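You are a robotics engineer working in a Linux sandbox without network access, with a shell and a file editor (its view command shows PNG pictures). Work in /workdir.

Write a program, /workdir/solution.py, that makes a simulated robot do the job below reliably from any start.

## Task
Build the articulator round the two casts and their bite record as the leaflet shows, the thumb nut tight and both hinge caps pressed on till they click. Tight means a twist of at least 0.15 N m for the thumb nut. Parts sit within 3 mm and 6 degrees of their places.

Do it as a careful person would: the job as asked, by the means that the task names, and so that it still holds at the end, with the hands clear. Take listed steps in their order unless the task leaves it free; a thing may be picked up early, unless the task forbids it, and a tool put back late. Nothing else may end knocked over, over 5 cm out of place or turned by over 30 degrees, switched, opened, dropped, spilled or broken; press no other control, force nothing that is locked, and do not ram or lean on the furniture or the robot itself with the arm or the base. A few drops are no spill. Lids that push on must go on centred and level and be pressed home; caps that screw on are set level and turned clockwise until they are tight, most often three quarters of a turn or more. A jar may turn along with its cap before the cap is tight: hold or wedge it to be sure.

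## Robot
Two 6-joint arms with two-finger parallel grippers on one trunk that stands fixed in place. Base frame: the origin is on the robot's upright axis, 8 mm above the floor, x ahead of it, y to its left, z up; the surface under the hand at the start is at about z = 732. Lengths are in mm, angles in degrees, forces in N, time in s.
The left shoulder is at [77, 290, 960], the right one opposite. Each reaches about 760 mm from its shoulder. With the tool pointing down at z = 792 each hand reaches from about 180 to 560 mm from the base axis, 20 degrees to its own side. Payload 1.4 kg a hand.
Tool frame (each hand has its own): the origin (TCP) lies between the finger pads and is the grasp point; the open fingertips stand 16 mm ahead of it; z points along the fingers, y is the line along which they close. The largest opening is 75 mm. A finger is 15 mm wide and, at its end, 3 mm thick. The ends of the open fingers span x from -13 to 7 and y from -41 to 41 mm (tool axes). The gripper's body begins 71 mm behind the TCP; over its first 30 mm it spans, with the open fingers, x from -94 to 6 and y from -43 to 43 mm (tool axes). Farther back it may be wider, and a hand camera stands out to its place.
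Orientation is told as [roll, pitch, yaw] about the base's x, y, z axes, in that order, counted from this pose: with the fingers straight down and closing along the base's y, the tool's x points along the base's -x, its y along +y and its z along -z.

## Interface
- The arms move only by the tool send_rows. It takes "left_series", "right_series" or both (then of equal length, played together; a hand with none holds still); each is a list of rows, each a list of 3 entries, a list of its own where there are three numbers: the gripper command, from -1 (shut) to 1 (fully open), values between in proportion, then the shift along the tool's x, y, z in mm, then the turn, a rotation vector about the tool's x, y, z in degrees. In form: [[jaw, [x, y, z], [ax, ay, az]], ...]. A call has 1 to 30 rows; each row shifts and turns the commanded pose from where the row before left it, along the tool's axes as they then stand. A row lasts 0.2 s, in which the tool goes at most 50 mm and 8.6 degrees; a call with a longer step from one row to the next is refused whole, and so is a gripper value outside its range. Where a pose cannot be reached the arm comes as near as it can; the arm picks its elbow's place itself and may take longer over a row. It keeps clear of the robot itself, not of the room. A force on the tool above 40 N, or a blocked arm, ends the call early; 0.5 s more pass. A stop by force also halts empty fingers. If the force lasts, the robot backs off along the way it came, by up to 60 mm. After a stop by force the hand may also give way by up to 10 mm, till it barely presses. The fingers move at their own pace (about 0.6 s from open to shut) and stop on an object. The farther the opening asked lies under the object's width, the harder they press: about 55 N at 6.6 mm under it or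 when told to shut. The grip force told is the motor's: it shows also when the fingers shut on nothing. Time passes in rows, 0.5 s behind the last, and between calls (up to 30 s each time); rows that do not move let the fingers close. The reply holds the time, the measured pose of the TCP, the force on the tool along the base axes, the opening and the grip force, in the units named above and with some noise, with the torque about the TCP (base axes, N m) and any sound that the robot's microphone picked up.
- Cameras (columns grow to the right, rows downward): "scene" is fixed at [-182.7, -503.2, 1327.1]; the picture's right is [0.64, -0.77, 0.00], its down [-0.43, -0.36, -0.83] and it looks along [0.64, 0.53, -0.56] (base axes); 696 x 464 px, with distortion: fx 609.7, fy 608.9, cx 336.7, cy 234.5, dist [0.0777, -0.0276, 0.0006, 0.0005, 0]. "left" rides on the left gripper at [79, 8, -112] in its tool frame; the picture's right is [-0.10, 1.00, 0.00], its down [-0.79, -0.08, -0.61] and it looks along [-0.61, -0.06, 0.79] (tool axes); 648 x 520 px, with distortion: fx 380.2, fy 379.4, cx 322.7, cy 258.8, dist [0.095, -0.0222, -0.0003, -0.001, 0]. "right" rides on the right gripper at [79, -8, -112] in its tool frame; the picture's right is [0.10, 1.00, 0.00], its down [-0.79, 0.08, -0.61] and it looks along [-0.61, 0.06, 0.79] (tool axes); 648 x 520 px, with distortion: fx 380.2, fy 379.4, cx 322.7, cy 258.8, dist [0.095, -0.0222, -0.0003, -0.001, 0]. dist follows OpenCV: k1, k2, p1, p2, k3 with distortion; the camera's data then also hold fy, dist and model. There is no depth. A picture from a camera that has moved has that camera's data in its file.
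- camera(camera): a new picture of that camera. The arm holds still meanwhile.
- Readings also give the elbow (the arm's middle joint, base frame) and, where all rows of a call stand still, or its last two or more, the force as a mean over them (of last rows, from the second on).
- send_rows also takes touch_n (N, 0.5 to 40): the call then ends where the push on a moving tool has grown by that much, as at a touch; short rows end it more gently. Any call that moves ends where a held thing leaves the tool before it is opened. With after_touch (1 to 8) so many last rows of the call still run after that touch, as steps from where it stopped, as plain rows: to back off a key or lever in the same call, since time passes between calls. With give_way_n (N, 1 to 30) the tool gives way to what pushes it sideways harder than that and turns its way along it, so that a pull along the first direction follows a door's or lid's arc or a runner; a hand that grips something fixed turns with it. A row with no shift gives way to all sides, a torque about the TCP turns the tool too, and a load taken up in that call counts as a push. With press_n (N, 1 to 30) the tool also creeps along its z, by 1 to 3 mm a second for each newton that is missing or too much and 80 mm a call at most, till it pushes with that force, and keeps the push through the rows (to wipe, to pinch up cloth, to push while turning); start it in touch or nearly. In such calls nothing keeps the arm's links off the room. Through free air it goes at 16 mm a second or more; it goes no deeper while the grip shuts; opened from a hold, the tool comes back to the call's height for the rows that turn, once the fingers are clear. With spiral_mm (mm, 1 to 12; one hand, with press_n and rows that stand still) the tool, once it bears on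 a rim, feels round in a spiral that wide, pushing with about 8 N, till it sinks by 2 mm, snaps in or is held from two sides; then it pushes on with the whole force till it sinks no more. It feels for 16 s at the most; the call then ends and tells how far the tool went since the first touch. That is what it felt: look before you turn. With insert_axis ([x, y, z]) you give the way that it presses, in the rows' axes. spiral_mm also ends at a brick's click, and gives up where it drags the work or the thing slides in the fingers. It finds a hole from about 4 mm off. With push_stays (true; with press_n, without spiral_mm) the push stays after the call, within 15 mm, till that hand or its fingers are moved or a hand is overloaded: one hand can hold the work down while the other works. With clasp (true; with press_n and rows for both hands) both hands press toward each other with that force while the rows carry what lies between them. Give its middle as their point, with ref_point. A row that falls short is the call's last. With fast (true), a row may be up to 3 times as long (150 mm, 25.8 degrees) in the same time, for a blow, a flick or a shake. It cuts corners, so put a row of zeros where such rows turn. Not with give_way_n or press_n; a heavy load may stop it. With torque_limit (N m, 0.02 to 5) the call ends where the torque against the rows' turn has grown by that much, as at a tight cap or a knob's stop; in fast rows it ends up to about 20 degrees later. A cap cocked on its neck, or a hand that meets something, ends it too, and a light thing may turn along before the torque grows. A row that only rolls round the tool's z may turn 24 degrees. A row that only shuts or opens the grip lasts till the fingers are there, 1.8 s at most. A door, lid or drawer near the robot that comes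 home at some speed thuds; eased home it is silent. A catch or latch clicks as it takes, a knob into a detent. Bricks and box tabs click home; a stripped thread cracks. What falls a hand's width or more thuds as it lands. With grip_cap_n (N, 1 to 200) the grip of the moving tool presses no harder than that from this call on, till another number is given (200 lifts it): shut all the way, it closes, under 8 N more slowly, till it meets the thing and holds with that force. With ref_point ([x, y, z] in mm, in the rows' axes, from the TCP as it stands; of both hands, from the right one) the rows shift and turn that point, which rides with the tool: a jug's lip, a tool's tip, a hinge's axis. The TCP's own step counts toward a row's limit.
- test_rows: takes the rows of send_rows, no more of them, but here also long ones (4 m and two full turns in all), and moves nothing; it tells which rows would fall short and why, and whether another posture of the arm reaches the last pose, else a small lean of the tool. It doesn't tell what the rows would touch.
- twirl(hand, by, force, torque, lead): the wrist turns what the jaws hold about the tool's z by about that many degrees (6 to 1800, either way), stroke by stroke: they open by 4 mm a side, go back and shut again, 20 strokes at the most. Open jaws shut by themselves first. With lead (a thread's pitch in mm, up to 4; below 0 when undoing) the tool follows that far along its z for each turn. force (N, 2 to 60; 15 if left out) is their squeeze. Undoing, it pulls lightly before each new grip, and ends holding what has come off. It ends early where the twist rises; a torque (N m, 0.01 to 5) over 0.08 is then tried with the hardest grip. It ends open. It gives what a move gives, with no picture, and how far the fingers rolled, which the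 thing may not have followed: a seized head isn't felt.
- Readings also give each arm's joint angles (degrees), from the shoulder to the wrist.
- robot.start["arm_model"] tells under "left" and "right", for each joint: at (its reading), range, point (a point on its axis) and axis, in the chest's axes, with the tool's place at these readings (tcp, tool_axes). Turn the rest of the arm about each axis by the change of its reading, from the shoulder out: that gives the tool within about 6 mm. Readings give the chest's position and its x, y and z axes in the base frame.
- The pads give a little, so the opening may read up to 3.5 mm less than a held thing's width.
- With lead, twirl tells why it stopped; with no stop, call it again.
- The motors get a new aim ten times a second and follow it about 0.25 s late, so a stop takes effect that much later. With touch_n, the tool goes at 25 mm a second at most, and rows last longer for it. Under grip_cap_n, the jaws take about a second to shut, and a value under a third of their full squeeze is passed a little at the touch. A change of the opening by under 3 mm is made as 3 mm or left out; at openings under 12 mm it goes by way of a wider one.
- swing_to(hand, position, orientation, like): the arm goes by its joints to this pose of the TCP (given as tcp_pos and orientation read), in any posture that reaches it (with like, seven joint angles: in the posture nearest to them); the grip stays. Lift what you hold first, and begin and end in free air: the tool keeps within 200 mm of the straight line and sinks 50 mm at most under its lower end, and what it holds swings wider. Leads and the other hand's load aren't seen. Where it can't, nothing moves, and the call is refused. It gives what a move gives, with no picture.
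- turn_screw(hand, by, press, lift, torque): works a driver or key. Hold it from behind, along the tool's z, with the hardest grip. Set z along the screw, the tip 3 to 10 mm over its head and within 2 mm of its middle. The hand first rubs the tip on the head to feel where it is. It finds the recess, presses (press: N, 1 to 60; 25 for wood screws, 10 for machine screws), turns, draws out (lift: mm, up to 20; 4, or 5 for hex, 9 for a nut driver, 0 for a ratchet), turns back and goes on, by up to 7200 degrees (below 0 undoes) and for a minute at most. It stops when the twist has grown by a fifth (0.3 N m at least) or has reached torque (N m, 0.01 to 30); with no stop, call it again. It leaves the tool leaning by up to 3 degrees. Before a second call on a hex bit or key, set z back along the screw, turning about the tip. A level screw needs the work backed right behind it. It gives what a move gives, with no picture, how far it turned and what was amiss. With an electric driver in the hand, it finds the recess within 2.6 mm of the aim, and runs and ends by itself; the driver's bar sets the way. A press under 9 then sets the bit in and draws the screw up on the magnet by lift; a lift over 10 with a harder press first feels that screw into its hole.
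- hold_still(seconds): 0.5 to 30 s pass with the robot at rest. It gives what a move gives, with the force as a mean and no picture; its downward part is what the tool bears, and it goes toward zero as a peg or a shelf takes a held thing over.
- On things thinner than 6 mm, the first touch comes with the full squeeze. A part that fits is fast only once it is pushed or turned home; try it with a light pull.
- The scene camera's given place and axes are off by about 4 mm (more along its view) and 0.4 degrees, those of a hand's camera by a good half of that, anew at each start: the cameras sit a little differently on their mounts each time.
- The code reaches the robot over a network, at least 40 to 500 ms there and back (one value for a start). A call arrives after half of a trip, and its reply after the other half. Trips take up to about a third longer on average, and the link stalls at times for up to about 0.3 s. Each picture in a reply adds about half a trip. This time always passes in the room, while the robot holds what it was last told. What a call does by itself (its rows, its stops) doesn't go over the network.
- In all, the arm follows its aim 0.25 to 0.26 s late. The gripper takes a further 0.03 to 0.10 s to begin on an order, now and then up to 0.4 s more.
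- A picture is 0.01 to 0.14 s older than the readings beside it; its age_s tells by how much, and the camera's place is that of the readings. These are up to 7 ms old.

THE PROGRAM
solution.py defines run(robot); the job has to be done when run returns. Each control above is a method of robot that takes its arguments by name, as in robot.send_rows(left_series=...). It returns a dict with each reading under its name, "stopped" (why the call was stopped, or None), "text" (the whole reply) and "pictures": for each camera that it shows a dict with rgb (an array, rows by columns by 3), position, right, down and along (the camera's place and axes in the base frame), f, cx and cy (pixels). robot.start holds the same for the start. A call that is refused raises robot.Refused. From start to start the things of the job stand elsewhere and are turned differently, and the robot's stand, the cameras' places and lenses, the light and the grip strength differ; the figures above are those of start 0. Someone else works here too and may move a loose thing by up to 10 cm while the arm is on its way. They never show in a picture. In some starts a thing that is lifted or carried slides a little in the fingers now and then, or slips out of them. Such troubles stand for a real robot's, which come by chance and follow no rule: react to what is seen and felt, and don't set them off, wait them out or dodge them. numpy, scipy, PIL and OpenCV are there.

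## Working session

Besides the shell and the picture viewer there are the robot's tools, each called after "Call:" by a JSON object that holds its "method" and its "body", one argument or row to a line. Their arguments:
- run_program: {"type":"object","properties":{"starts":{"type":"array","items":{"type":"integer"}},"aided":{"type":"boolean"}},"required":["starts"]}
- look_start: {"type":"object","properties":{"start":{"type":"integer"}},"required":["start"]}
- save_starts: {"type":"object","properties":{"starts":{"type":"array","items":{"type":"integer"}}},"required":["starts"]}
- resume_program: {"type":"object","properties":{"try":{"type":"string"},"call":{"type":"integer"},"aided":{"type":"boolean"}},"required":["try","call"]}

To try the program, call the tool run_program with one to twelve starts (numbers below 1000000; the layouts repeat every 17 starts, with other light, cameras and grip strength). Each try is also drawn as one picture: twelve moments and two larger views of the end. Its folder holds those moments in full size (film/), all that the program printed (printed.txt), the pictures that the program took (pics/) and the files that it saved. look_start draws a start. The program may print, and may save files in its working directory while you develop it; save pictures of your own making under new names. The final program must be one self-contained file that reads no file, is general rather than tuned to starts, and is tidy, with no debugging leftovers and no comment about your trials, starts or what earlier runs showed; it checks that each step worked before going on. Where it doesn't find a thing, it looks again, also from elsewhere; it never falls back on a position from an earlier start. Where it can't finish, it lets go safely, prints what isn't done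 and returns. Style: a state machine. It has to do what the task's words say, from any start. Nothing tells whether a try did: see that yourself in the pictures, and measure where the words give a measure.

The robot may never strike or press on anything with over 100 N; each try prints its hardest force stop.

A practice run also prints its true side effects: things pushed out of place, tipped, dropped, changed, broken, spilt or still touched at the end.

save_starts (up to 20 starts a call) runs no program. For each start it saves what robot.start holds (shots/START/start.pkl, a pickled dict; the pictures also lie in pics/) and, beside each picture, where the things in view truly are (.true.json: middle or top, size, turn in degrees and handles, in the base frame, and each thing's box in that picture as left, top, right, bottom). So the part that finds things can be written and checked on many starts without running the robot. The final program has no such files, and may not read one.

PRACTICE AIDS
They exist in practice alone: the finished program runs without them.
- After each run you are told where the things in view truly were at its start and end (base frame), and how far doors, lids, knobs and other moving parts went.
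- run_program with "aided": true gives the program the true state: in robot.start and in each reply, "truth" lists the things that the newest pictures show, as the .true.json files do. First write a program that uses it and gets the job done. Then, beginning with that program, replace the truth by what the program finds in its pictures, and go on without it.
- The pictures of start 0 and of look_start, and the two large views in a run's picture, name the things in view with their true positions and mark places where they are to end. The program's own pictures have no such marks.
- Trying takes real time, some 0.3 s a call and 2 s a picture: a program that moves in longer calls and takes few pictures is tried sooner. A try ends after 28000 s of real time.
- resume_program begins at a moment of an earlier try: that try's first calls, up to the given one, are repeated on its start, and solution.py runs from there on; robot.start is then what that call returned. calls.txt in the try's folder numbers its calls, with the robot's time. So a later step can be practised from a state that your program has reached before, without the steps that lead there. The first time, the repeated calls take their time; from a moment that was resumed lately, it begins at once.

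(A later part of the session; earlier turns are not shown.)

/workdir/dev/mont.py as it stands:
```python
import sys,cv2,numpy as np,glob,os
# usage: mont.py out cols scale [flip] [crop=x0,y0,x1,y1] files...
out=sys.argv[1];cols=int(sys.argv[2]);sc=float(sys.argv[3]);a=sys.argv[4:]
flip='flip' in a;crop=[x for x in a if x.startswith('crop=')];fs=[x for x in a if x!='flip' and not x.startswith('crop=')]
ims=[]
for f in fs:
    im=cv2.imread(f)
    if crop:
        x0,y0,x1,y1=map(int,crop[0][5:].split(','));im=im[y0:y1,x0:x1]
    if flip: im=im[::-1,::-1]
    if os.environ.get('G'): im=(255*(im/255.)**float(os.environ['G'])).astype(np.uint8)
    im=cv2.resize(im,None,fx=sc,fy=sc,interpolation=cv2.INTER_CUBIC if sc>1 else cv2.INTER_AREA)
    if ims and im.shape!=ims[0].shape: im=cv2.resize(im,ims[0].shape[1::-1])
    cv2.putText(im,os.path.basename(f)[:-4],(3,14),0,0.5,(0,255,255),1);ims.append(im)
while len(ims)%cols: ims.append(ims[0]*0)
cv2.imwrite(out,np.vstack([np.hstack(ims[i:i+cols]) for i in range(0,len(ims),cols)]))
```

Call:
{"method": "run_program", "body": {
  "starts": [33,34,35,37,38,40,41,43,44,46],
  "aided": true
}}

```text
start 33: the program ran to its end; ended at 2391 s after 1120 calls; force stops 0; side effects: none; picture: runs/031_start33/film.png
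truly, at the start (base frame, mm): incisal table middle [518.0, 442.0, 756.0], turned 60.0 degrees; mounting plate middle [532.0, 303.0, 755.0], turned -3.0 degrees; yellow lower cast middle [427.0, 285.0, 765.0], turned 174.0 degrees; bite record middle [409.0, 387.0, 751.0], turned 90.0 degrees; green upper cast middle [615.0, 299.0, 775.0], turned -84.0 degrees; fork post middle [649.0, -93.0, 812.0], turned -81.0 degrees; fork post middle [665.0, -192.0, 812.0], turned -81.0 degrees; articulator arm middle [505.0, -83.0, 751.0], turned -76.0 degrees; incisal pin middle [658.0, -145.0, 807.0], turned -81.0 degrees; hinge cap middle [753.0, -143.0, 753.0], turned -141.0 degrees; hinge cap middle [509.0, -224.0, 753.0], turned 77.0 degrees; thumb nut middle [610.0, -340.0, 752.0], turned 16.0 degrees; articulator frame middle [535.0, 101.0, 759.0], turned -86.0 degrees; disinfectant spray bottle middle [705.0, -538.0, 1028.0], turned -86.0 degrees; disinfectant spray bottle trigger middle [702.0, -507.0, 1095.0], turned to -0.0 degrees (shut 0.0, open 20.0)
truly, at the end (base frame, mm): incisal table middle [473.0, 96.0, 766.0], turned 22.0 degrees; mounting plate middle [544.0, 102.0, 765.0], turned -87.0 degrees; yellow lower cast middle [543.0, 102.0, 788.0], turned -87.0 degrees; bite record middle [539.0, 101.0, 809.0], turned -87.0 degrees; green upper cast middle [541.0, 102.0, 841.0], turned -85.0 degrees; fork post middle [596.0, 161.0, 810.0], turned -85.0 degrees; fork post middle [605.0, 52.0, 810.0], turned -86.0 degrees; articulator arm middle [533.0, 101.0, 853.0], turned -85.0 degrees; incisal pin middle [472.0, 96.0, 827.0], turned -82.0 degrees; hinge cap middle [605.0, 52.0, 868.0], turned -115.0 degrees; hinge cap middle [595.0, 161.0, 868.0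], turned 132.0 degrees; thumb nut middle [542.0, 102.0, 866.0], turned 65.0 degrees; model tongue middle [490.0, 595.0, 766.0], turned -86.0 degrees; model molar middle [406.0, 681.0, 775.0], turned -86.0 degrees; model incisor middle [458.0, 684.0, 777.0], turned -86.0 degrees; disinfectant spray bottle trigger middle [702.0, -507.0, 1095.0], turned to -0.0 degrees (shut 0.0, open 20.0)
truly, parts that move: disinfectant spray bottle trigger turns from 0 (shut) to 20 (open) degrees: -0 at the start, -0 to -0 on the way, -0 at the end
grip, left post: the fingers do not get round it
lift, right cap: it did not come up with the fingers
calls 1120 pics 231 clock 2391 cpu 209

start 34: the program ran to its end; ended at 1920 s after 927 calls; force stops 0; side effects: none; picture: runs/031_start34/film.png
truly, at the start (base frame, mm): incisal table middle [336.0, 327.0, 754.0], turned -77.0 degrees; mounting plate middle [498.0, 230.0, 753.0], turned -176.0 degrees; yellow lower cast middle [255.0, 137.0, 763.0], turned 17.0 degrees; bite record middle [508.0, 323.0, 749.0], turned 77.0 degrees; green upper cast middle [317.0, 241.0, 774.0], turned -35.0 degrees; fork post middle [555.0, -164.0, 810.0], turned -102.0 degrees; fork post middle [534.0, -262.0, 810.0], turned -102.0 degrees; articulator arm middle [400.0, -92.0, 749.0], turned -83.0 degrees; incisal pin middle [545.0, -215.0, 806.0], turned -102.0 degrees; hinge cap middle [350.0, -237.0, 751.0], turned 122.0 degrees; hinge cap middle [283.0, -275.0, 751.0], turned 169.0 degrees; thumb nut middle [278.0, -18.0, 750.0], turned 134.0 degrees; articulator frame middle [402.0, 94.0, 757.0], turned -90.0 degrees; disinfectant spray bottle trigger middle [526.0, -525.0, 1094.0], turned to -0.0 degrees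 (shut 0.0, open 20.0); disinfectant spray bottle middle [527.0, -555.0, 1026.0], turned -90.0 degrees; articulator leaflet middle [653.0, 95.0, 876.0], turned -90.0 degrees
truly, at the end (base frame, mm): incisal table middle [340.0, 94.0, 764.0], turned -125.0 degrees; mounting plate middle [411.0, 94.0, 763.0], turned -91.0 degrees; yellow lower cast middle [411.0, 94.0, 786.0], turned -92.0 degrees; bite record middle [408.0, 95.0, 807.0], turned -92.0 degrees; green upper cast middle [411.0, 95.0, 839.0], turned -91.0 degrees; fork post middle [468.0, 149.0, 808.0], turned -90.0 degrees; fork post middle [468.0, 40.0, 808.0], turned -90.0 degrees; articulator arm middle [401.0, 95.0, 851.0], turned -90.0 degrees; incisal pin middle [339.0, 95.0, 826.0], turned -42.0 degrees; hinge cap middle [468.0, 149.0, 866.0], turned 163.0 degrees; hinge cap middle [468.0, 40.0, 866.0], turned -163.0 degrees; thumb nut middle [411.0, 95.0, 864.0], turned 149.0 degrees; disinfectant spray bottle trigger middle [526.0, -525.0, 1094.0], turned to -0.0 degrees (shut 0.0, open 20.0); disinfectant spray bottle middle [527.0, -555.0, 1026.0], turned -90.0 degrees; post stand middle [544.0, -213.0, 758.0], turned -102.0 degrees; articulator frame middle [402.0, 94.0, 757.0], turned -90.0 degrees
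truly, parts that move: disinfectant spray bottle trigger turns from 0 (shut) to 20 (open) degrees: -0 at the start, -0 to -0 on the way, -0 at the end
calls 927 pics 185 clock 1920 cpu 205

start 35: the program ran to its end; ended at 1638 s after 885 calls; force stops 0; side effects: none; picture: runs/031_start35/film.png
truly, at the start (base frame, mm): incisal table middle [300.0, -17.0, 745.0], turned -88.0 degrees; mounting plate middle [465.0, 202.0, 744.0], turned -85.0 degrees; yellow lower cast middle [465.0, 368.0, 754.0], turned -159.0 degrees; bite record middle [553.0, 265.0, 739.0], turned -99.0 degrees; green upper cast middle [390.0, 241.0, 764.0], turned 94.0 degrees; fork post middle [568.0, -138.0, 801.0], turned -101.0 degrees; fork post middle [548.0, -236.0, 801.0], turned -101.0 degrees; articulator arm middle [428.0, -171.0, 740.0], turned 179.0 degrees; incisal pin middle [558.0, -189.0, 796.0], turned -101.0 degrees; hinge cap middle [302.0, -140.0, 741.0], turned -120.0 degrees; hinge cap middle [474.0, -391.0, 741.0], turned 164.0 degrees; thumb nut middle [370.0, -351.0, 741.0], turned 25.0 degrees; post stand middle [558.0, -187.0, 749.0], turned -101.0 degrees; articulator frame middle [462.0, 57.0, 748.0], turned -90.0 degrees
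truly, at the end (base frame, mm): incisal table middle [399.0, 57.0, 755.0], turned -73.0 degrees; mounting plate middle [471.0, 57.0, 754.0], turned -90.0 degrees; yellow lower cast middle [471.0, 57.0, 777.0], turned -91.0 degrees; bite record middle [467.0, 57.0, 798.0], turned -91.0 degrees; green upper cast middle [469.0, 57.0, 830.0], turned -91.0 degrees; fork post middle [528.0, 112.0, 799.0], turned -90.0 degrees; fork post middle [528.0, 2.0, 799.0], turned -91.0 degrees; articulator arm middle [460.0, 58.0, 842.0], turned -90.0 degrees; incisal pin middle [399.0, 57.0, 816.0], turned -44.0 degrees; hinge cap middle [528.0, 112.0, 857.0], turned -88.0 degrees; hinge cap middle [528.0, 2.0, 857.0], turned -129.0 degrees; thumb nut middle [469.0, 57.0, 855.0], turned 71.0 degrees; model tongue middle [453.0, 553.0, 755.0], turned -90.0 degrees; disinfectant spray bottle middle [585.0, -593.0, 1016.0], turned -90.0 degrees; model molar middle [375.0, 644.0, 763.0], turned -90.0 degrees; model incisor middle [427.0, 644.0, 766.0], turned -90.0 degrees
calls 885 pics 184 clock 1638 cpu 187

start 37: the program ran to its end; ended at 2122 s after 1093 calls; force stops 0; side effects: none; picture: runs/031_start37/film.png
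truly, at the start (base frame, mm): incisal table middle [423.0, 180.0, 754.0], turned -90.0 degrees; mounting plate middle [619.0, 318.0, 753.0], turned 123.0 degrees; yellow lower cast middle [513.0, 386.0, 762.0], turned -58.0 degrees; bite record middle [477.0, 270.0, 748.0], turned 47.0 degrees; green upper cast middle [566.0, 172.0, 773.0], turned -118.0 degrees; fork post middle [554.0, -94.0, 810.0], turned -97.0 degrees; fork post middle [541.0, -193.0, 810.0], turned -97.0 degrees; articulator arm middle [450.0, -306.0, 749.0], turned 92.0 degrees; incisal pin middle [548.0, -146.0, 805.0], turned -97.0 degrees; hinge cap middle [436.0, -87.0, 750.0], turned -163.0 degrees; hinge cap middle [383.0, -184.0, 750.0], turned 162.0 degrees; thumb nut middle [370.0, -73.0, 750.0], turned 155.0 degrees; disinfectant spray bottle middle [575.0, -615.0, 1025.0], turned -97.0 degrees; articulator frame middle [529.0, 44.0, 757.0], turned -97.0 degrees
truly, at the end (base frame, mm): incisal table middle [468.0, 51.0, 764.0], turned -108.0 degrees; mounting plate middle [538.0, 43.0, 763.0], turned 83.0 degrees; yellow lower cast middle [537.0, 43.0, 785.0], turned -98.0 degrees; bite record middle [534.0, 43.0, 807.0], turned -97.0 degrees; green upper cast middle [538.0, 44.0, 838.0], turned -96.0 degrees; fork post middle [602.0, 91.0, 808.0], turned -97.0 degrees; fork post middle [588.0, -18.0, 808.0], turned -97.0 degrees; articulator arm middle [529.0, 45.0, 851.0], turned -97.0 degrees; incisal pin middle [468.0, 52.0, 825.0], turned -78.0 degrees; hinge cap middle [602.0, 91.0, 865.0], turned -140.0 degrees; hinge cap middle [588.0, -18.0, 865.0], turned -163.0 degrees; thumb nut middle [538.0, 44.0, 864.0], turned 166.0 degrees; disinfectant spray bottle middle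 [575.0, -615.0, 1025.0], turned -97.0 degrees; model tongue middle [579.0, 537.0, 764.0], turned -97.0 degrees; model molar middle [512.0, 637.0, 772.0], turned -97.0 degrees; post stand middle [545.0, -144.0, 758.0], turned -99.0 degrees
truly, parts that move: disinfectant spray bottle trigger turns from 0 (shut) to 20 (open) degrees: -0 at the start, -0 to -0 on the way, -0 at the end
calls 1093 pics 212 clock 2122 cpu 214

start 38: the program ran to its end; ended at 1656 s after 894 calls; force stops 0; side effects: none; picture: runs/031_start38/film.png
truly, at the start (base frame, mm): incisal table middle [659.0, 384.0, 747.0], turned 149.0 degrees; mounting plate middle [490.0, 428.0, 746.0], turned 76.0 degrees; yellow lower cast middle [530.0, 248.0, 756.0], turned 56.0 degrees; bite record middle [337.0, 382.0, 742.0], turned -79.0 degrees; green upper cast middle [356.0, 252.0, 766.0], turned -41.0 degrees; fork post middle [546.0, -159.0, 803.0], turned -80.0 degrees; fork post middle [564.0, -258.0, 803.0], turned -80.0 degrees; articulator arm middle [382.0, -86.0, 742.0], turned -65.0 degrees; incisal pin middle [556.0, -210.0, 798.0], turned -80.0 degrees; hinge cap middle [696.0, -281.0, 744.0], turned -157.0 degrees; hinge cap middle [421.0, -312.0, 744.0], turned 104.0 degrees; thumb nut middle [538.0, -66.0, 743.0], turned -169.0 degrees; model molar middle [373.0, 692.0, 766.0], turned -91.0 degrees; model tongue middle [450.0, 599.0, 757.0], turned -91.0 degrees; disinfectant spray bottle middle [563.0, -548.0, 1019.0], turned -91.0 degrees; model incisor middle [425.0, 691.0, 768.0], turned -91.0 degrees
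truly, at the end (base frame, mm): incisal table middle [388.0, 105.0, 757.0], turned 126.0 degrees; mounting plate middle [460.0, 104.0, 756.0], turned 88.0 degrees; yellow lower cast middle [459.0, 103.0, 779.0], turned -92.0 degrees; bite record middle [456.0, 103.0, 800.0], turned -91.0 degrees; green upper cast middle [458.0, 104.0, 832.0], turned -90.0 degrees; fork post middle [517.0, 158.0, 801.0], turned -91.0 degrees; fork post middle [516.0, 48.0, 801.0], turned -91.0 degrees; articulator arm middle [449.0, 105.0, 844.0], turned -91.0 degrees; incisal pin middle [387.0, 105.0, 818.0], turned -30.0 degrees; hinge cap middle [516.0, 48.0, 859.0], turned -133.0 degrees; hinge cap middle [517.0, 158.0, 859.0], turned -163.0 degrees; thumb nut middle [458.0, 104.0, 857.0], turned -167.0 degrees; disinfectant spray bottle trigger middle [563.0, -517.0, 1086.0], turned to -0.0 degrees (shut 0.0, open 20.0); disinfectant spray bottle middle [563.0, -548.0, 1019.0], turned -91.0 degrees; model molar middle [373.0, 692.0, 766.0], turned -91.0 degrees; post stand middle [551.0, -209.0, 751.0], turned -80.0 degrees
truly, parts that move: disinfectant spray bottle trigger turns from 0 (shut) to 20 (open) degrees: -0 at the start, -0 to -0 on the way, -0 at the end
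calls 894 pics 173 clock 1656 cpu 166

start 40: the program ran to its end; ended at 1788 s after 937 calls; force stops 0; side effects: none; picture: runs/031_start40/film.png
truly, at the start (base frame, mm): incisal table middle [397.0, 318.0, 742.0], turned 95.0 degrees; mounting plate middle [310.0, 147.0, 741.0], turned -172.0 degrees; yellow lower cast middle [481.0, 201.0, 751.0], turned 135.0 degrees; bite record middle [291.0, 63.0, 736.0], turned 100.0 degrees; green upper cast middle [582.0, 293.0, 761.0], turned -25.0 degrees; fork post middle [538.0, -212.0, 798.0], turned -91.0 degrees; fork post middle [536.0, -312.0, 798.0], turned -91.0 degrees; articulator arm middle [401.0, -176.0, 737.0], turned -109.0 degrees; incisal pin middle [538.0, -264.0, 793.0], turned -91.0 degrees; hinge cap middle [683.0, -315.0, 738.0], turned 109.0 degrees; hinge cap middle [662.0, -397.0, 738.0], turned -138.0 degrees; thumb nut middle [309.0, -40.0, 738.0], turned 18.0 degrees; disinfectant spray bottle middle [547.0, -648.0, 1013.0], turned -90.0 degrees; articulator frame middle [430.0, 2.0, 745.0], turned -90.0 degrees; post stand middle [537.0, -262.0, 746.0], turned -91.0 degrees
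truly, at the end (base frame, mm): incisal table middle [368.0, 3.0, 752.0], turned 46.0 degrees; mounting plate middle [439.0, 2.0, 751.0], turned -91.0 degrees; yellow lower cast middle [438.0, 2.0, 774.0], turned -92.0 degrees; bite record middle [435.0, 3.0, 795.0], turned -93.0 degrees; green upper cast middle [437.0, 3.0, 827.0], turned -91.0 degrees; fork post middle [497.0, 57.0, 796.0], turned -90.0 degrees; fork post middle [496.0, -53.0, 796.0], turned -90.0 degrees; articulator arm middle [429.0, 3.0, 839.0], turned -90.0 degrees; incisal pin middle [368.0, 4.0, 813.0], turned -76.0 degrees; hinge cap middle [497.0, 57.0, 853.0], turned 141.0 degrees; hinge cap middle [496.0, -53.0, 853.0], turned -97.0 degrees; thumb nut middle [438.0, 3.0, 852.0], turned -27.0 degrees; model tongue middle [425.0, 498.0, 752.0], turned -90.0 degrees; disinfectant spray bottle middle [547.0, -648.0, 1013.0], turned -90.0 degrees; tooth stand middle [426.0, 618.0, 746.0], turned -90.0 degrees; model premolar middle [504.0, 589.0, 761.0], turned -90.0 degrees
truly, parts that move: disinfectant spray bottle trigger turns from 0 (shut) to 20 (open) degrees: -0 at the start, -0 to -0 on the way, -0 at the end
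lift, mounting plate: stopped: stopped in row 9 (left hand): the held thing left the tool; the commanded pose is now the measured one
bring, mounting plate: it is not seen in the fingers
approach, thumb nut: it is no longer there
calls 937 pics 192 clock 1788 cpu 202

start 41: the program ran to its end; ended at 1772 s after 894 calls; force stops 0; side effects: none; picture: runs/031_start41/film.png
truly, at the start (base frame, mm): incisal table middle [379.0, 191.0, 745.0], turned 39.0 degrees; mounting plate middle [544.0, 230.0, 744.0], turned -95.0 degrees; yellow lower cast middle [305.0, 43.0, 754.0], turned -20.0 degrees; bite record middle [394.0, 385.0, 740.0], turned -10.0 degrees; green upper cast middle [614.0, 363.0, 765.0], turned 77.0 degrees; fork post middle [573.0, -145.0, 801.0], turned -95.0 degrees; fork post middle [565.0, -245.0, 801.0], turned -95.0 degrees; articulator arm middle [436.0, -128.0, 741.0], turned -86.0 degrees; incisal pin middle [569.0, -197.0, 797.0], turned -95.0 degrees; hinge cap middle [456.0, -237.0, 742.0], turned 74.0 degrees; hinge cap middle [696.0, -256.0, 742.0], turned -37.0 degrees; thumb nut middle [339.0, 246.0, 741.0], turned -135.0 degrees; articulator frame middle [450.0, 63.0, 748.0], turned -86.0 degrees; disinfectant spray bottle middle [613.0, -578.0, 1017.0], turned -86.0 degrees; post stand middle [569.0, -195.0, 749.0], turned -95.0 degrees
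truly, at the end (base frame, mm): incisal table middle [388.0, 59.0, 755.0], turned 18.0 degrees; mounting plate middle [460.0, 65.0, 754.0], turned -86.0 degrees; yellow lower cast middle [460.0, 65.0, 777.0], turned -86.0 degrees; bite record middle [456.0, 66.0, 798.0], turned -85.0 degrees; green upper cast middle [458.0, 65.0, 830.0], turned -84.0 degrees; fork post middle [512.0, 123.0, 800.0], turned -85.0 degrees; fork post middle [520.0, 14.0, 799.0], turned -86.0 degrees; articulator arm middle [449.0, 64.0, 842.0], turned -85.0 degrees; incisal pin middle [387.0, 59.0, 817.0], turned -43.0 degrees; hinge cap middle [511.0, 123.0, 857.0], turned 101.0 degrees; hinge cap middle [520.0, 14.0, 857.0], turned -38.0 degrees; thumb nut middle [459.0, 65.0, 855.0], turned 146.0 degrees; model tongue middle [411.0, 557.0, 756.0], turned -86.0 degrees; model molar middle [327.0, 644.0, 764.0], turned -86.0 degrees; disinfectant spray bottle middle [613.0, -578.0, 1017.0], turned -86.0 degrees; model incisor middle [379.0, 647.0, 766.0], turned -86.0 degrees
truly, parts that move: disinfectant spray bottle trigger turns from 0 (shut) to 20 (open) degrees: -0 at the start, -0 to -0 on the way, -0 at the end
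calls 894 pics 178 clock 1772 cpu 163

start 43: the program ran to its end; ended at 2070 s after 976 calls; force stops 0; side effects: none; picture: runs/031_start43/film.png
truly, at the start (base frame, mm): incisal table middle [262.0, -23.0, 743.0], turned -163.0 degrees; mounting plate middle [280.0, 218.0, 742.0], turned -80.0 degrees; yellow lower cast middle [355.0, 312.0, 752.0], turned 24.0 degrees; bite record middle [453.0, 382.0, 738.0], turned 68.0 degrees; green upper cast middle [481.0, 229.0, 762.0], turned -107.0 degrees; fork post middle [510.0, -153.0, 799.0], turned -89.0 degrees; fork post middle [512.0, -253.0, 799.0], turned -89.0 degrees; articulator arm middle [384.0, -87.0, 738.0], turned -89.0 degrees; incisal pin middle [512.0, -205.0, 794.0], turned -89.0 degrees; hinge cap middle [428.0, -190.0, 740.0], turned 178.0 degrees; hinge cap middle [595.0, -211.0, 740.0], turned 22.0 degrees; thumb nut middle [520.0, -78.0, 739.0], turned -18.0 degrees; articulator frame middle [410.0, 91.0, 746.0], turned -91.0 degrees; disinfectant spray bottle middle [522.0, -561.0, 1014.0], turned -91.0 degrees; disinfectant spray bottle trigger middle [522.0, -531.0, 1082.0], turned to -0.0 degrees (shut 0.0, open 20.0); articulator leaflet middle [667.0, 212.0, 865.0], turned -91.0 degrees
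truly, at the end (base frame, mm): incisal table middle [347.0, 92.0, 753.0], turned -146.0 degrees; mounting plate middle [419.0, 91.0, 752.0], turned -92.0 degrees; yellow lower cast middle [418.0, 91.0, 775.0], turned -93.0 degrees; bite record middle [415.0, 92.0, 796.0], turned -93.0 degrees; green upper cast middle [417.0, 91.0, 828.0], turned -91.0 degrees; fork post middle [476.0, 145.0, 797.0], turned -91.0 degrees; fork post middle [475.0, 34.0, 797.0], turned -91.0 degrees; articulator arm middle [408.0, 91.0, 840.0], turned -91.0 degrees; incisal pin middle [347.0, 92.0, 814.0], turned -20.0 degrees; hinge cap middle [476.0, 145.0, 855.0], turned -155.0 degrees; hinge cap middle [475.0, 34.0, 855.0], turned 41.0 degrees; thumb nut middle [417.0, 91.0, 853.0], turned -7.0 degrees; disinfectant spray bottle trigger middle [522.0, -531.0, 1082.0], turned to -0.0 degrees (shut 0.0, open 20.0); disinfectant spray bottle middle [522.0, -561.0, 1014.0], turned -91.0 degrees; model molar middle [333.0, 679.0, 762.0], turned -91.0 degrees; post stand middle [509.0, -203.0, 747.0], turned -90.0 degrees
truly, parts that move: disinfectant spray bottle trigger turns from 0 (shut) to 20 (open) degrees: -0 at the start, -0 to -0 on the way, -0 at the end
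calls 976 pics 203 clock 2070 cpu 210

start 44: the program ran to its end; ended at 3033 s after 1720 calls; force stops 0; side effects: none; picture: runs/031_start44/film.png
truly, at the start (base frame, mm): incisal table middle [409.0, 375.0, 754.0], turned 55.0 degrees; mounting plate middle [412.0, 283.0, 753.0], turned -72.0 degrees; yellow lower cast middle [335.0, 398.0, 763.0], turned 14.0 degrees; bite record middle [490.0, 406.0, 749.0], turned -119.0 degrees; green upper cast middle [511.0, 295.0, 773.0], turned -60.0 degrees; fork post middle [619.0, -122.0, 810.0], turned -79.0 degrees; fork post middle [639.0, -220.0, 810.0], turned -79.0 degrees; articulator arm middle [495.0, -87.0, 749.0], turned -85.0 degrees; incisal pin middle [630.0, -172.0, 805.0], turned -79.0 degrees; hinge cap middle [328.0, -54.0, 751.0], turned 97.0 degrees; hinge cap middle [356.0, -5.0, 751.0], turned 156.0 degrees; thumb nut middle [294.0, 259.0, 750.0], turned 48.0 degrees; articulator frame middle [453.0, 136.0, 757.0], turned -89.0 degrees; model tongue middle [441.0, 631.0, 764.0], turned -89.0 degrees; articulator leaflet middle [704.0, 138.0, 876.0], turned -89.0 degrees; post stand middle [629.0, -171.0, 758.0], turned -79.0 degrees
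truly, at the end (base frame, mm): incisal table middle [391.0, 135.0, 764.0], turned 13.0 degrees; mounting plate middle [463.0, 135.0, 763.0], turned -89.0 degrees; yellow lower cast middle [462.0, 135.0, 786.0], turned -88.0 degrees; bite record middle [459.0, 134.0, 807.0], turned -89.0 degrees; green upper cast middle [462.0, 135.0, 839.0], turned -90.0 degrees; fork post middle [519.0, 191.0, 808.0], turned -89.0 degrees; fork post middle [520.0, 81.0, 808.0], turned -89.0 degrees; articulator arm middle [453.0, 135.0, 851.0], turned -89.0 degrees; incisal pin middle [391.0, 135.0, 825.0], turned -29.0 degrees; hinge cap middle [520.0, 81.0, 866.0], turned 126.0 degrees; hinge cap middle [519.0, 191.0, 866.0], turned 178.0 degrees; thumb nut middle [463.0, 135.0, 864.0], turned 64.0 degrees; disinfectant spray bottle trigger middle [581.0, -483.0, 1093.0], turned to -0.0 degrees (shut 0.0, open 20.0); disinfectant spray bottle middle [581.0, -513.0, 1026.0], turned -89.0 degrees; model tongue middle [441.0, 631.0, 764.0], turned -89.0 degrees; articulator frame middle [453.0, 136.0, 757.0], turned -89.0 degrees
truly, parts that move: disinfectant spray bottle trigger turns from 0 (shut) to 20 (open) degrees: -0 at the start, -0 to -0 on the way, -0 at the end
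insert, incisal pin: it does not go in
insert, incisal pin: it does not go in
insert, incisal pin: it does not go in
calls 1720 pics 245 clock 3033 cpu 233

start 46: the program ran to its end; ended at 1795 s after 864 calls; force stops 0; side effects: none; picture: runs/031_start46/film.png
truly, at the start (base frame, mm): incisal table middle [402.0, 303.0, 760.0], turned -173.0 degrees; mounting plate middle [459.0, 401.0, 759.0], turned 118.0 degrees; yellow lower cast middle [504.0, 500.0, 769.0], turned -90.0 degrees; bite record middle [351.0, 475.0, 754.0], turned -178.0 degrees; green upper cast middle [466.0, 275.0, 779.0], turned -2.0 degrees; fork post middle [576.0, -132.0, 816.0], turned -95.0 degrees; fork post middle [566.0, -232.0, 816.0], turned -95.0 degrees; articulator arm middle [422.0, -55.0, 755.0], turned -99.0 degrees; incisal pin middle [571.0, -184.0, 811.0], turned -95.0 degrees; hinge cap middle [360.0, -295.0, 756.0], turned -71.0 degrees; hinge cap middle [291.0, 32.0, 756.0], turned 130.0 degrees; thumb nut middle [294.0, -93.0, 756.0], turned 138.0 degrees; disinfectant spray bottle middle [527.0, -507.0, 1031.0], turned -93.0 degrees; disinfectant spray bottle trigger middle [529.0, -476.0, 1099.0], turned to -0.0 degrees (shut 0.0, open 20.0); articulator frame middle [443.0, 150.0, 763.0], turned -93.0 degrees; articulator leaflet middle [663.0, 205.0, 882.0], turned -97.0 degrees
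truly, at the end (base frame, mm): incisal table middle [381.0, 153.0, 770.0], turned 178.0 degrees; mounting plate middle [453.0, 149.0, 769.0], turned 86.0 degrees; yellow lower cast middle [452.0, 150.0, 792.0], turned -94.0 degrees; bite record middle [449.0, 150.0, 813.0], turned -94.0 degrees; green upper cast middle [452.0, 150.0, 845.0], turned -92.0 degrees; fork post middle [512.0, 201.0, 814.0], turned -93.0 degrees; fork post middle [506.0, 91.0, 814.0], turned -93.0 degrees; articulator arm middle [442.0, 150.0, 857.0], turned -93.0 degrees; incisal pin middle [381.0, 154.0, 831.0], turned -52.0 degrees; hinge cap middle [506.0, 91.0, 872.0], turned -36.0 degrees; hinge cap middle [512.0, 201.0, 872.0], turned 162.0 degrees; thumb nut middle [452.0, 149.0, 870.0], turned 149.0 degrees; disinfectant spray bottle middle [527.0, -507.0, 1031.0], turned -93.0 degrees; disinfectant spray bottle trigger middle [529.0, -476.0, 1099.0], turned to -0.0 degrees (shut 0.0, open 20.0); model tongue middle [464.0, 644.0, 770.0], turned -93.0 degrees; articulator frame middle [443.0, 150.0, 763.0], turned -93.0 degrees
truly, parts that move: disinfectant spray bottle trigger turns from 0 (shut) to 20 (open) degrees: -0 at the start, -0 to -0 on the way, -0 at the end
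calls 864 pics 173 clock 1795 cpu 178
```

```bash
cd /workdir; cp -r src bak/src_g; python3 dev/truth.py end runs/031_start* | cut -c1-260; python3 dev/truth.py 031_start44 880 1720 | tr '\n' ';' | cut -c1-1800
```

```text
031_start33 tab 0,-1,0 | pla 0,0,0 y-1 | low 0,0,0 y-1 | rec -2,0,0 y-1 | upp -2,1,0 y1 | Lpos -1,1,0 y1 t1 | Rpos 0,1,0 | arm -1,0,0 y1 | nut -2,1,0 | Lcap -2,1,0 t1 | Rcap 0,1,0 | pin -1,-1,-1
031_start34 tab 0,0,0 | pla 0,0,0 y-1 | low 0,0,0 y-2 | rec 0,1,0 y-2 | upp 0,1,0 y-1 | Rpos 0,1,0 | Lpos 0,0,0 | arm 0,1,0 | nut 0,1,0 | Lcap 0,0,0 | Rcap 0,1,0 | pin 0,1,0
031_start35 tab 0,0,0 | pla 0,0,0 | low 0,0,0 y-1 | rec -1,0,0 y-1 | upp -2,0,0 y-1 | Rpos 0,0,0 y-1 | Lpos 0,0,0 | arm -1,1,0 | nut -2,0,0 | Lcap 0,0,0 | Rcap 0,0,0 | pin 0,0,-1 t1
031_start37 tab 1,0,0 | pla 0,0,0 | low 0,0,-1 y-1 | rec -1,0,0 | upp 0,1,-1 y1 | Lpos 1,1,0 | Rpos 0,1,0 | arm 1,1,0 | nut 0,1,0 | Lcap 1,1,-1 | Rcap 0,1,-1 | pin 1,1,-1 t2
031_start38 tab 0,0,0 | pla 1,0,0 y-1 | low 1,-1,0 y-1 | rec 0,-1,0 | upp -1,0,0 y1 | Rpos 1,0,0 | Lpos 0,0,0 | arm 0,1,0 | nut -1,0,0 | Lcap 0,0,0 | Rcap 1,0,0 | pin -1,0,-1
031_start40 tab 0,1,0 | pla 0,0,0 y-1 | low 0,0,0 y-2 | rec -1,1,0 y-3 | upp -2,1,0 y-1 | Lpos 1,0,0 | Rpos 0,0,0 | arm 0,1,0 | nut -1,1,0 | Lcap 1,0,-1 | Rcap 0,0,-1 | pin 0,2,-1
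031_start41 tab -1,0,0 | pla 0,1,0 | low 1,1,0 | rec -1,3,0 y1 | upp -1,2,0 y2 | Lpos -1,1,1 y1 t1 | Rpos -1,1,0 | arm -1,1,0 y1 | nut -1,1,0 | Lcap -2,1,0 t1 | Rcap -1,1,0 | pin -2,0,0 t1
031_start43 tab -1,0,0 | pla 0,0,0 y-1 | low -1,0,0 y-2 | rec -1,1,0 y-2 | upp -2,0,0 | Rpos 0,-1,0 | Lpos -1,0,0 | arm -1,0,0 | nut -2,0,0 | Lcap -1,0,0 | Rcap 0,-1,0 | pin -1,0,-1
031_start44 tab 0,0,0 | pla 1,-1,0 | low 0,-1,0 y1 | rec 0,-2,0 | upp 0,-1,0 y-1 | Rpos 0,-1,0 | Lpos 1,-1,0 | arm 1,-1,0 | nut 1,-1,0 | Lcap 1,-1,0 | Rcap 0,-1,0 | pin 0,0,-1 t1
031_start46 tab 0,0,0 | pla 1,0,0 y-1 | low 0,0,0 y-1 | rec 0,0,0 y-1 | upp 0,0,0 y1 | Lpos 0,0,0 | Rpos 0,-1,0 | arm 0,0,0 | nut 0,-1,0 | Lcap 0,0,0 | Rcap 0,-1,0 | pin 0,1,-1 t1
891 frame 453,136,757 y-90 | tab 0,-1,0 | pla 1,0,0 | low 0,0,0 y-1 | rec 1,0,0 y1 | upp 0,1,0 t1 | Rpos 1,0,0 | Lpos 0,0,0 y1 | arm 0,1,0 t1 | nut 0,1,0 t1 | Lcap 0,0,0 | Rcap 1,0,0;906 rec 1,0,0 y1 t1 | upp 0,1,0 y-1 t1 | Rpos 0,1,0 t1 | Lpos 0,1,0 t1 | arm 0,1,0 y-1 t1 | Lcap 0,1,0 t1 | Rcap 0,1,0 t1;927 low 2,0,0 y-1 | rec 1,0,0 y1 | upp 0,0,0 t1 | Rpos 1,0,0 | Lpos 0,0,0 | arm 0,1,0 t1 | nut 0,0,0 t1 | Lcap 0,0,0 | Rcap 1,0,0;950 rec 2,0,0 y1 | upp 2,1,0 y-1 t1 | Lpos 0,0,0 y1 | arm 1,1,0 t1 | nut 1,1,0 t1;963 upp 0,1,0 y-1 t1 | Lpos 0,0,0 | arm 0,1,0 t1 | nut 0,1,0 t1 | Lcap 0,1,0 | Rcap 1,1,0;1003 pla 1,-1,0 | low 2,0,0 | rec 2,-1,0 y2 | upp 2,0,0 | Lpos 0,0,0 y1 | arm 1,0,0 y1 | nut 1,0,0 | Lcap 0,0,0 | Rcap 1,0,0;1029 low 2,-1,0 | upp 0,-1,0 y1 | arm 1,-1,0 y1 | nut 1,-1,0;1031 upp 2,-1,0 y1 | Rcap 1,1,0;1067 rec 2,-1,0 y3 | upp 0,-1,0 t1 | arm 0,-1,0 t1 | nut 0,-1,0 t1 | Rcap 1,0,0;1095 rec 2,-1,0 y4 | arm 0,0,0 t1;1115 upp 0,0,0 t1 | nut 0,0,0 t1;1131 Lpos 0,0,0;1146 low 2,-1,0 y1 | upp 2,0,0 y-1 t1 | arm 1,0,0 t1 | nut 1,0,0 t1;1148 upp 2,0,0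 y-1 | arm 1,0,0 | nut 2,0,0 | Lcap 1,0,0;1158 rec 2,-1,0 y3 | upp 2,0,0 | Rpos 1,0,0 y1 | Lpos 0,0,0 y1 | arm 2,0,0 y1 | Lcap 0,0,0 | Rcap 2,0,0;1169 Rpos 1,0,0 | Lpos 0,0,0 | arm 1,0,0 | Lcap 1,0,0 | Rcap 1,0,0;1186 pla 1,-1,0 y1 | upp 0,0,0 | Lpos 0,0,0 y1 | nut 1,0,0 | Lcap 0,0,0;1207 rec 1,-1,0 y3 | upp 0,-1,0 t1 | Lpos 0,0,0 | arm 0,-1,0 t1 | nut 0,-1,0 t1;1225 rec 1,-1,0 y2 | upp 0,-1,0 | Lpos 0,0,0 y1 | arm 0,-1,0 y1 | nut 0,-1,0;1284 rec 1,-2,0 y1 t1 | upp 0,-1,0 t1 | arm 0,-1,0 t1 | nut 0,-1,0 t1 | Rcap 0,0,0;1308 rec 1,-1,0 y1 | upp 0,-1,0 y-1 t1 | Rpos 1,0,0 y-1;1323 rec 1,-2,0 y2 | upp 0,-1,0 y2 t1 | Rpos 1,0,0 y1 | Lpos -1,0,0 y1 t1 | arm 0,-1,0 y2 t1 | Lcap -2,0,0 t1 | Rcap 1,0,0;1335 rec 1,-2,0 y1 | upp 0
```

```bash
cd /workdir && n=$(grep -n "^PLAN incisal pin" runs/031_start44/log.txt | head -1 | cut -d: -f1); sed -n "$n,$((n+75))p" runs/031_start44/log.txt | grep -v "follow" | sed -E 's/ load .*//; s/dq \[[^]]*\]//; s/ +/ /g' | cut -c1-160
```

```text
PLAN incisal pin #790 t=1409 cpu=145
 incisal pin right Grip(width=18, level=104, low=97, x=0.0, yaw=0.0, cost=0.0) tilt 36 cost 1.3 
APPROACH incisal pin #790 t=1409 cpu=145
 look #795 p159 r 0.2s ssta 97/37, ipin 94/78
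 surprise incisal pin [-0.54 -1.68 -1.49 -0.14 0.14 -0.06]
GRIP incisal pin #795 t=1425 cpu=145
 look #797 p160 r 0.2s ssta 98/45, ipin 91/85
 surprise incisal pin [-0.59 0.54 -0.68 0.04 0.12 0.08]
 creep #798 [-0.8 0.7 -8.1 -0.2 0.4 0.3] -> [-1.5 -0.6 -2.5 -0.4 0.2 0.1] F [-1. 0.2 0.2]
 creep #799 [-1.5 -0.6 -2.5 -0.4 0.2 0.1] -> [-1. -0.5 -1.7 -0.4 0.1 0.1] F [-2. -0.1 0.1]
 creep #800 [-1. -0.5 -1.7 -0.4 0.1 0.1] -> [ 1.3 -0. -0.7 -0.3 -0.5 0.1] F [-0.7 -0.4 0. ]
 creep #801 [ 1.3 -0. -0.7 -0.3 -0.5 0.1] -> [ 0.2 -0.3 -1.2 -0.3 -0.2 0.1] F [-1.3 -0.2 0.1]
 jaws #802 (0, 35) 16.80 30.5 F [1.1 0.3 0.8]
LIFT incisal pin #802 t=1437 cpu=145
 look #804 p161 r 0.4s ssta 98/37, ipin 96/85
 surprise incisal pin [ 0.39 0.19 -0.24 0.17 -0.24 -0. ]
 to target [ 232.36 -309.6 17.3 0.55 3.19 -52.31]
CARRY incisal pin #804 t=1440 cpu=146
BRING incisal pin #804 t=1440 cpu=146
 look #808 p162 r 1.0s llea 90/35, lpos 87/26, aarm 82/53, tnut 93/100, lcap 94/100, rcap 99/34, ipin 98/85
 surprise incisal pin [ 0.15 0.61 -0.06 0.29 -0.06 -0. ]
 to target [ -4.19 -1.69 100.23 -0.01 0.3 0.18]
INSERT incisal pin #808 t=1451 cpu=147
 look #810 p163 r 1.0s llea 90/35, lpos 89/26, aarm 75/56, tnut 93/100, lcap 96/100, rcap 99/36, ipin 98/85
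 surprise incisal pin [-0.02 0.1 -0.02 0.04 0.02 -0. ]
 to target [-1.19 0.09 89.82 0.1 -0.06 0.09]
 creep #811 [ 0.9 0.1 2.4 0.3 -0.2 -0.1] -> [ 0.7 -0.1 2. 0.2 -0.2 -0.1] F [ 0.5 0.6 -1.6]
 creep #812 [ 0.7 -0.1 2. 0.2 -0.2 -0.1] -> [ 0.6 -0.1 1.9 0.2 -0.2 -0.1] F [-0.6 1.6 -1.5]
 creep #813 [ 0.6 -0.1 1.9 0.2 -0.2 -0.1] -> [ 0.1 -1.2 -0.7 -0. -0.1 -0.1] F [-1.5 -0.1 -0.9]
 creep #814 [ 0.1 -1.2 -0.7 -0. -0.1 -0.1] -> [-0.1 -0.2 0.4 0.1 -0. 0. ] F [2.1 3.2 0.6]
 creep #815 [-0.6 -0.9 -4.8 -0.2 0.3 0. ] -> [-1.6 -1.9 -2.7 -0.4 0.4 0. ] F [1.6 2.8 1.6] push 0.0 h 89.73
 creep #816 [-1.6 -1.9 -2.5 -0.4 0.4 0. ] -> [-1.7 -2. -2.6 -0.4 0.4 0. ] F [-1.3 -1.1 0.3] push 0.0 h 89.80
 creep #817 [-1.7 -2. -2.5 -0.4 0.4 0. ] -> [-0.4 -1.2 -1.2 -0.1 0.2 -0. ] F [-2.1 -2.4 -0.4] push 2.5 h 88.51
 creep #818 [-0.4 -1.2 -2.5 -0.1 0.2 -0. ] -> [-0.7 -1.6 -2.8 -0.2 0.3 -0. ] F [-0.9 -1.2 1.6] push 0.0 h 88.79
 creep #819 [-0.7 -1.6 -2.5 -0.2 0.3 -0. ] -> [-0.2 -1.1 -2.2 -0.1 0.2 -0. ] F [-2.4 -2.4 1.2] push 2.5 h 88.53
 creep #820 [-0.2 -1.1 -2.5 -0.1 0.2 -0. ] -> [ 2. -0.2 2. 0.3 -0.4 -0.2] F [-1.8 -1.9 2.9] push 5.0 h 84.02
 creep #821 [ 2. -0.2 -2.5 0.3 -0.4 -0.2] -> [-2.1 -3.5 -8.1 -0.8 0.8 0. ] F [1.1 2.4 2.5] push 0.0 h 89.63
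 creep #822 [-2.1 -3.5 -2.5 -0.8 0.8 0. ] -> [-2. -2.5 -1.8 -0.3 0.4 0.1] F [-0.5 -0.9 1.4] push 2.5 h 88.92
 creep #823 [-2. -2.5 -2.5 -0.3 0.4 0.1] -> [-1.1 -0.9 -1.5 -0.1 0.5 0.1] F [0.7 1. 3.1] push 5.0 h 87.91
 creep #824 [-1.1 -0.9 -2.5 -0.1 0.5 0.1] -> [-1.9 -2.1 -3.3 -0.3 0.7 0.1] F [-0.7 -0.5 0. ] push 0.0 h 88.72
 creep #825 [-1.9 -2.1 -2.5 -0.3 0.7 0.1] -> [-1.7 -1.9 -2.4 -0.3 0.6 0.1] F [-0.4 0.4 1.8] push 2.5 h 88.63
 creep #826 [-1.7 -1.9 -2.5 -0.3 0.6 0.1] -> [0.7 0.2 0.9 0.2 0.1 0.1] F [-2.5 -1.9 2.5] push 5.0 h 85.24
 creep #827 [ 0.7 0.2 -2.5 0.2 0.1 0.1] -> [-1.8 -4.4 -5.6 -0.7 0.6 0.1] F [-0.5 0.2 3.2] push 0.0 h 88.35
 creep #828 [-1.8 -4.4 -2.5 -0.7 0.6 0.1] -> [-1.8 -3. -3.1 -0.5 0.6 0.2] F [-0.3 0.6 1.7] push 2.5 h 88.98
 creep #829 [-1.8 -3. -2.5 -0.5 0.6 0.2] -> [-1.3 -1.5 -2. -0.2 0.5 0.2] F [-0.9 0.5 3.9] push 5.0 h 88.49
 look #831 p164 r 1.0s llea 90/35, lpos 91/26, aarm 82/57, tnut 92/100, lcap 94/100, rcap 99/36, ipin 98/85
 surprise incisal pin [ 0.13 0.33 -0.01 0.17 -0.06 -0. ]
 to target [ 1.23 1.87 88.27 0.52 -0.48 -0.2 ]
 creep #832 [-1.5 -1.6 4. -0.2 0.2 0.2] -> [-0.4 -0.3 2.4 0. 0. 0.2] F [ 0.5 1.7 -1. ]
 creep #833 [-0.4 -0.3 2.4 0. 0. 0.2] -> [-0.2 -0.1 -5.1 -0.4 0.4 0.2] F [1.8 1.7 0.6]
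 creep #834 [-0.2 -0.1 -5.1 -0.4 0.4 0.2] -> [ 0.1 0.2 -2.6 -0.2 0.2 0.2] F [-0.2 -0.2 -0.5]
 creep #835 [ 0.1 0.2 -2.6 -0.2 0.2 0.2] -> [-0.1 0. -2.7 -0.2 0.2 0.2] F [-0.6 -1.2 -1.2]
 creep #836 [-0.1 0. -2.7 -0.2 0.2 0.2] -> [ 0.7 1. 2.3 0.2 -0.1 0.2] F [-3.2 -1.6 -0.7]
 creep #837 [ 0.7 1. 2.3 0.2 -0.1 0.2] -> [ 0.8 1. 2.1 0.2 -0.1 0.2] F [ 0.4 1.4 -0.7]
 creep #838 [ 0.3 0.4 -3.1 -0.1 0.2 0.2] -> [ 0.2 0.3 -2.6 -0.1 0.1 0.2] F [-2. -2.7 -1.1] push 0.0 h 89.63
 creep #839 [ 0.2 0.3 -2.5 -0.1 0.1 0.2] -> [ 0.3 0.7 -1.5 0. 0.1 0.2] F [-1.6 -2.5 -1.2] push 2.5 h 88.63
 creep #840 [ 0.3 0.7 -2.5 0. 0.1 0.2] -> [ 1.1 1.5 -0.4 0.3 -0.1 0.1] F [-2.3 -2.9 3.4] push 5.0 h 86.56
 creep #841 [ 1.1 1.5 -2.5 0.3 -0.1 0.1] -> [-1.6 -2. -4.9 -0.3 0.4 0.1] F [ 0.2 -0.4 0.5] push 0.0 h 88.97
 creep #842 [-1.6 -2. -2.5 -0.3 0.4 0.1] -> [-0.7 -0.9 -1.9 -0.1 0.2 0.1] F [-1.6 -1.9 1. ] push 2.5 h 88.39
 creep #843 [-0.7 -0.9 -2.5 -0.1 0.2 0.1] -> [ 1. 0.8 1. 0.2 -0.2 0.1] F [-1.1 0.1 4.4] push 5.0 h 84.87
 creep #844 [ 1. 0.8 -2.5 0.2 -0.2 0.1] -> [-1.6 -3. -7.3 -0.7 0.5 0.2] F [2.3 2.5 1.1] push 0.0 h 89.67
 creep #845 [-1.6 -3. -2.5 -0.7 0.5 0.2] -> [-1.2 -2.6 -1.8 -0.6 0.4 0.2] F [-0.7 -0.8 1.3] push 2.5 h 88.98
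 creep #846 [-1.2 -2.6 -2.5 -0.6 0.4 0.2] -> [ 0.8 -0.6 1.2 -0.1 -0.1 0.1] F [-2.2 -1.5 2.4] push 5.0 h 85.29
 creep #847 [ 0.8 -0.6 -2.5 -0.1 -0.1 0.1] -> [-1.2 -4.4 -5.2 -0.7 0.3 0. ] F [1.3 1.7 2.4] push 0.0 h 88.02
 creep #848 [-1.2 -4.4 -2.5 -0.7 0.3 0. ] -> [-1.1 -2.4 -3.2 -0.4 0.3 0.2] F [-1.2 -1.7 1.9] push 2.5 h 88.69
 creep #849 [-1.1 -2.4 -2.5 -0.4 0.3 0.2] -> [ 2.1 0.3 2.7 0.4 -0.4 0.1] F [-1.8 -2.3 2. ] push 5.0 h 83.48
 creep #850 [ 2.1 0.3 -5. 0.4 -0.4 0.1] -> [ -2. -3.5 -10.8 -1. 0.8 0.4] F [1.1 1.9 1.9] push 0.0 h 89.26
```

```bash
cd /workdir && for r in runs/030_start* runs/031_start*; do echo -n "${r:5:3}_${r:14} "; grep "MISFIT.*\(record\|lower\|upper\)" $r/log.txt | sed -E 's/.*MISFIT (.)[a-z ]*\[ */\1 /; s/\]//' | awk '{printf "%s %s,%s y%s | ",$1,$2,$3,$7}'; echo; done; python3 dev/truth.py 031_start41 150 900 | grep -oE "^[0-9]+|(low|rec|upp) [^|]*" | tr '\n' ' ' | sed -E 's/([0-9]+ )+([0-9]+ [lru])/\2/g' | cut -c1-1500; echo; grep -E "^(REACH_NUT|CENTRE_ARM|PRESS|INSERT)" runs/031_start41/log.txt | awk '{printf "%s %s %s %s; ",$1,$2,$3,$4}'; python3 dev/mont.py /tmp/m7.png 2 1 crop=230,250,730,700 runs/031_start44/v0810.jpg runs/031_start44/v0831.jpg
```

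```text
030_14 l 0.1,-0.2 y-2.8 | b -0.9,0.7 y-2.6 | u -0.2,0.7 y-0.6 | 
030_16 l -0.1,-0.8 y-1.6 | b -1.7,0.2 y-0.9 | u -0.4,0.8 y-0.1 | 
030_19 l -0.2,-0.2 y-1.7 | b -0.6,-0.1 y-1.2 | u 0.4,-0.3 y0.5 | 
030_22 l -0.3,-0. y-2.4 | b -1.9,0.9 y-2. | u -1.2,0.7 y-1.3 | 
030_25 l -0.5,-0.5 y-1.6 | b -1.4,0.1 y-0.8 | u -0.7,0.4 y-0.2 | 
030_28 l 0.1,0.2 y-2.1 | b -1.4,-0.6 y-1.5 | u -0.5,-0. y0.3 | 
030_30 l -0.2,-0.5 y-1.7 | b -2.,-1.2 y-1.4 | u -0.5,-0.8 y-0.2 | 
030_5 l 0.2,-0.1 y-3. | b -0.6,0.5 y-2.9 | u -0.3,0.1 y0.2 | 
031_33 l -0.5,0. y-1.4 | b -1.6,-0.6 y-1.2 | u -2.,-0.3 y0.2 | 
031_34 l 0.5,-0. y-2.2 | b 0.,1. y-1.6 | u 0.5,1.1 y-1.3 | 
031_35 l -0.1,-0.8 y-0.9 | b -0.9,-0.7 y-0.7 | u -1.6,0. y-0.4 | 
031_37 l -0.3,-0.2 y-1.8 | b -0.7,-0.5 y-0.5 | u -0.3,0.2 y0.2 | 
031_38 l 0.1,-0.3 y-0.9 | b -0.7,-0.5 y-0.2 | u -1.,0.2 y0.6 | 
031_40 l -0.6,-0.4 y-1.9 | b -0.8,0.8 y-2.6 | u -0.9,0.3 y-0.7 | 
031_41 l 1.,0.9 y0.2 | b 0.1,2. y0.5 | u -0.5,1.4 y1.1 | 
031_43 l -0.3,0.7 y-1.5 | b -1.,1.9 y-1.8 | u -1.7,1.3 y-0.6 | 
031_44 l 0.3,-0.6 y1.1 | b -0.2,-1.1 y0.4 | u 0.8,-0.8 y-0.6 | 
031_46 l 0.,0.7 y-1. | b -0.4,0.7 y-0.4 | u 0.2,0.7 y1.1 | 
150 low 1,0,158 rec 2,-1,5 t171 rec 1,0,1 t173 rec 0,1,1 t176 rec 0,1,219 upp 1,1,3 y-1 t229 low 0,-1,0  upp 0,1,0 y-1 t232 upp 0,1,0 y-361 low 1,0,0  upp 0,0,0  404 low 0,-1,0  upp 0,1,0  429 low 0,-1,0 y-1  rec 1,0,0 y-2  upp 0,-1,0 y-4  433 upp 0,-1,0 y-5  435 low 0,-1,0  upp 0,-1,0 y-2  437 upp 1,-1,0 y1  451 low 0,-1,0 y-1  rec 1,0,0 y-3  upp 0,-1,0 y-2  454 upp 0,-1,0 y-456 upp 0,-1,0 y-2  458 rec 0,0,0 y-2  upp 1,0,0  473 rec 1,0,0 y-3  upp 0,-1,0 y-2  480 upp 0,-1,0  482 rec 0,0,0 y-2  upp 0,-1,0 y1  496 rec 0,0,0 y-3  upp 0,-1,0 y-2  499 upp 0,-1,0 y-1  501 upp 0,-1,0  517 rec 0,0,0 y-4  upp 0,-1,0 y-2  524 rec 0,0,1 y-2  upp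 0,-1,0 y1  538 rec 0,0,0 y-3  upp 0,-1,0 y-1  541 upp 0,-1,0 y-543 upp 0,-1,0 y-1  545 rec 0,0,0 y-2  upp -1,-1,0 y1  559 low 0,-1,0 y-2  rec 0,0,0 y-3  upp 0,-1,0 y-2  562 upp -1,-1,0 y-564 upp -1,-1,0 y-1  566 upp -1,-1,0  581 rec 0,0,0 y-2  upp 0,-1,0  585 upp -1,-2,0  599 rec 0,0,0 y-3  upp -1,-1,0 y-2  601 upp 0,-2,0 y-1  617 upp 0,-2,0 y-2  622 rec 0,0,1 y-3  upp 0,-2,0 y-1  624 upp 0,-2,0  637 low 1,1,0  rec 0,3,0 y-1  upp 1,4,1 y-3 t2  639 rec 0,3,1  upp 0,1,1 y1 t1  641 upp -1,2,0 y1 t1  645 rec 0,3,0  upp 0,1,0 y1  684 upp 0,2,0  762 upp 1,2,0  844 upp -1,3,0 y1  868 rec 0,3,0 y1  874 rec -1,3,0 y1  876 upp -1,3,0 y2  878 upp -1,2,0 y2  882 

INSERT incisal table #53; INSERT mounting plate #87; INSERT lower cast #123; INSERT bite record #154; INSERT upper cast #192; INSERT upper cast #217; INSERT left post #253; INSERT right post #300; INSERT arm #340 t=688; INSERT thumb nut #387; REACH_NUT thumb nut #407; CENTRE_ARM thumb nut #636; INSERT left cap #669; PRESS left cap #693; INSERT right cap #734; PRESS right cap #765; INSERT incisal pin #804; REACH_NUT thumb nut #858; CENTRE_ARM thumb nut #867; 
```

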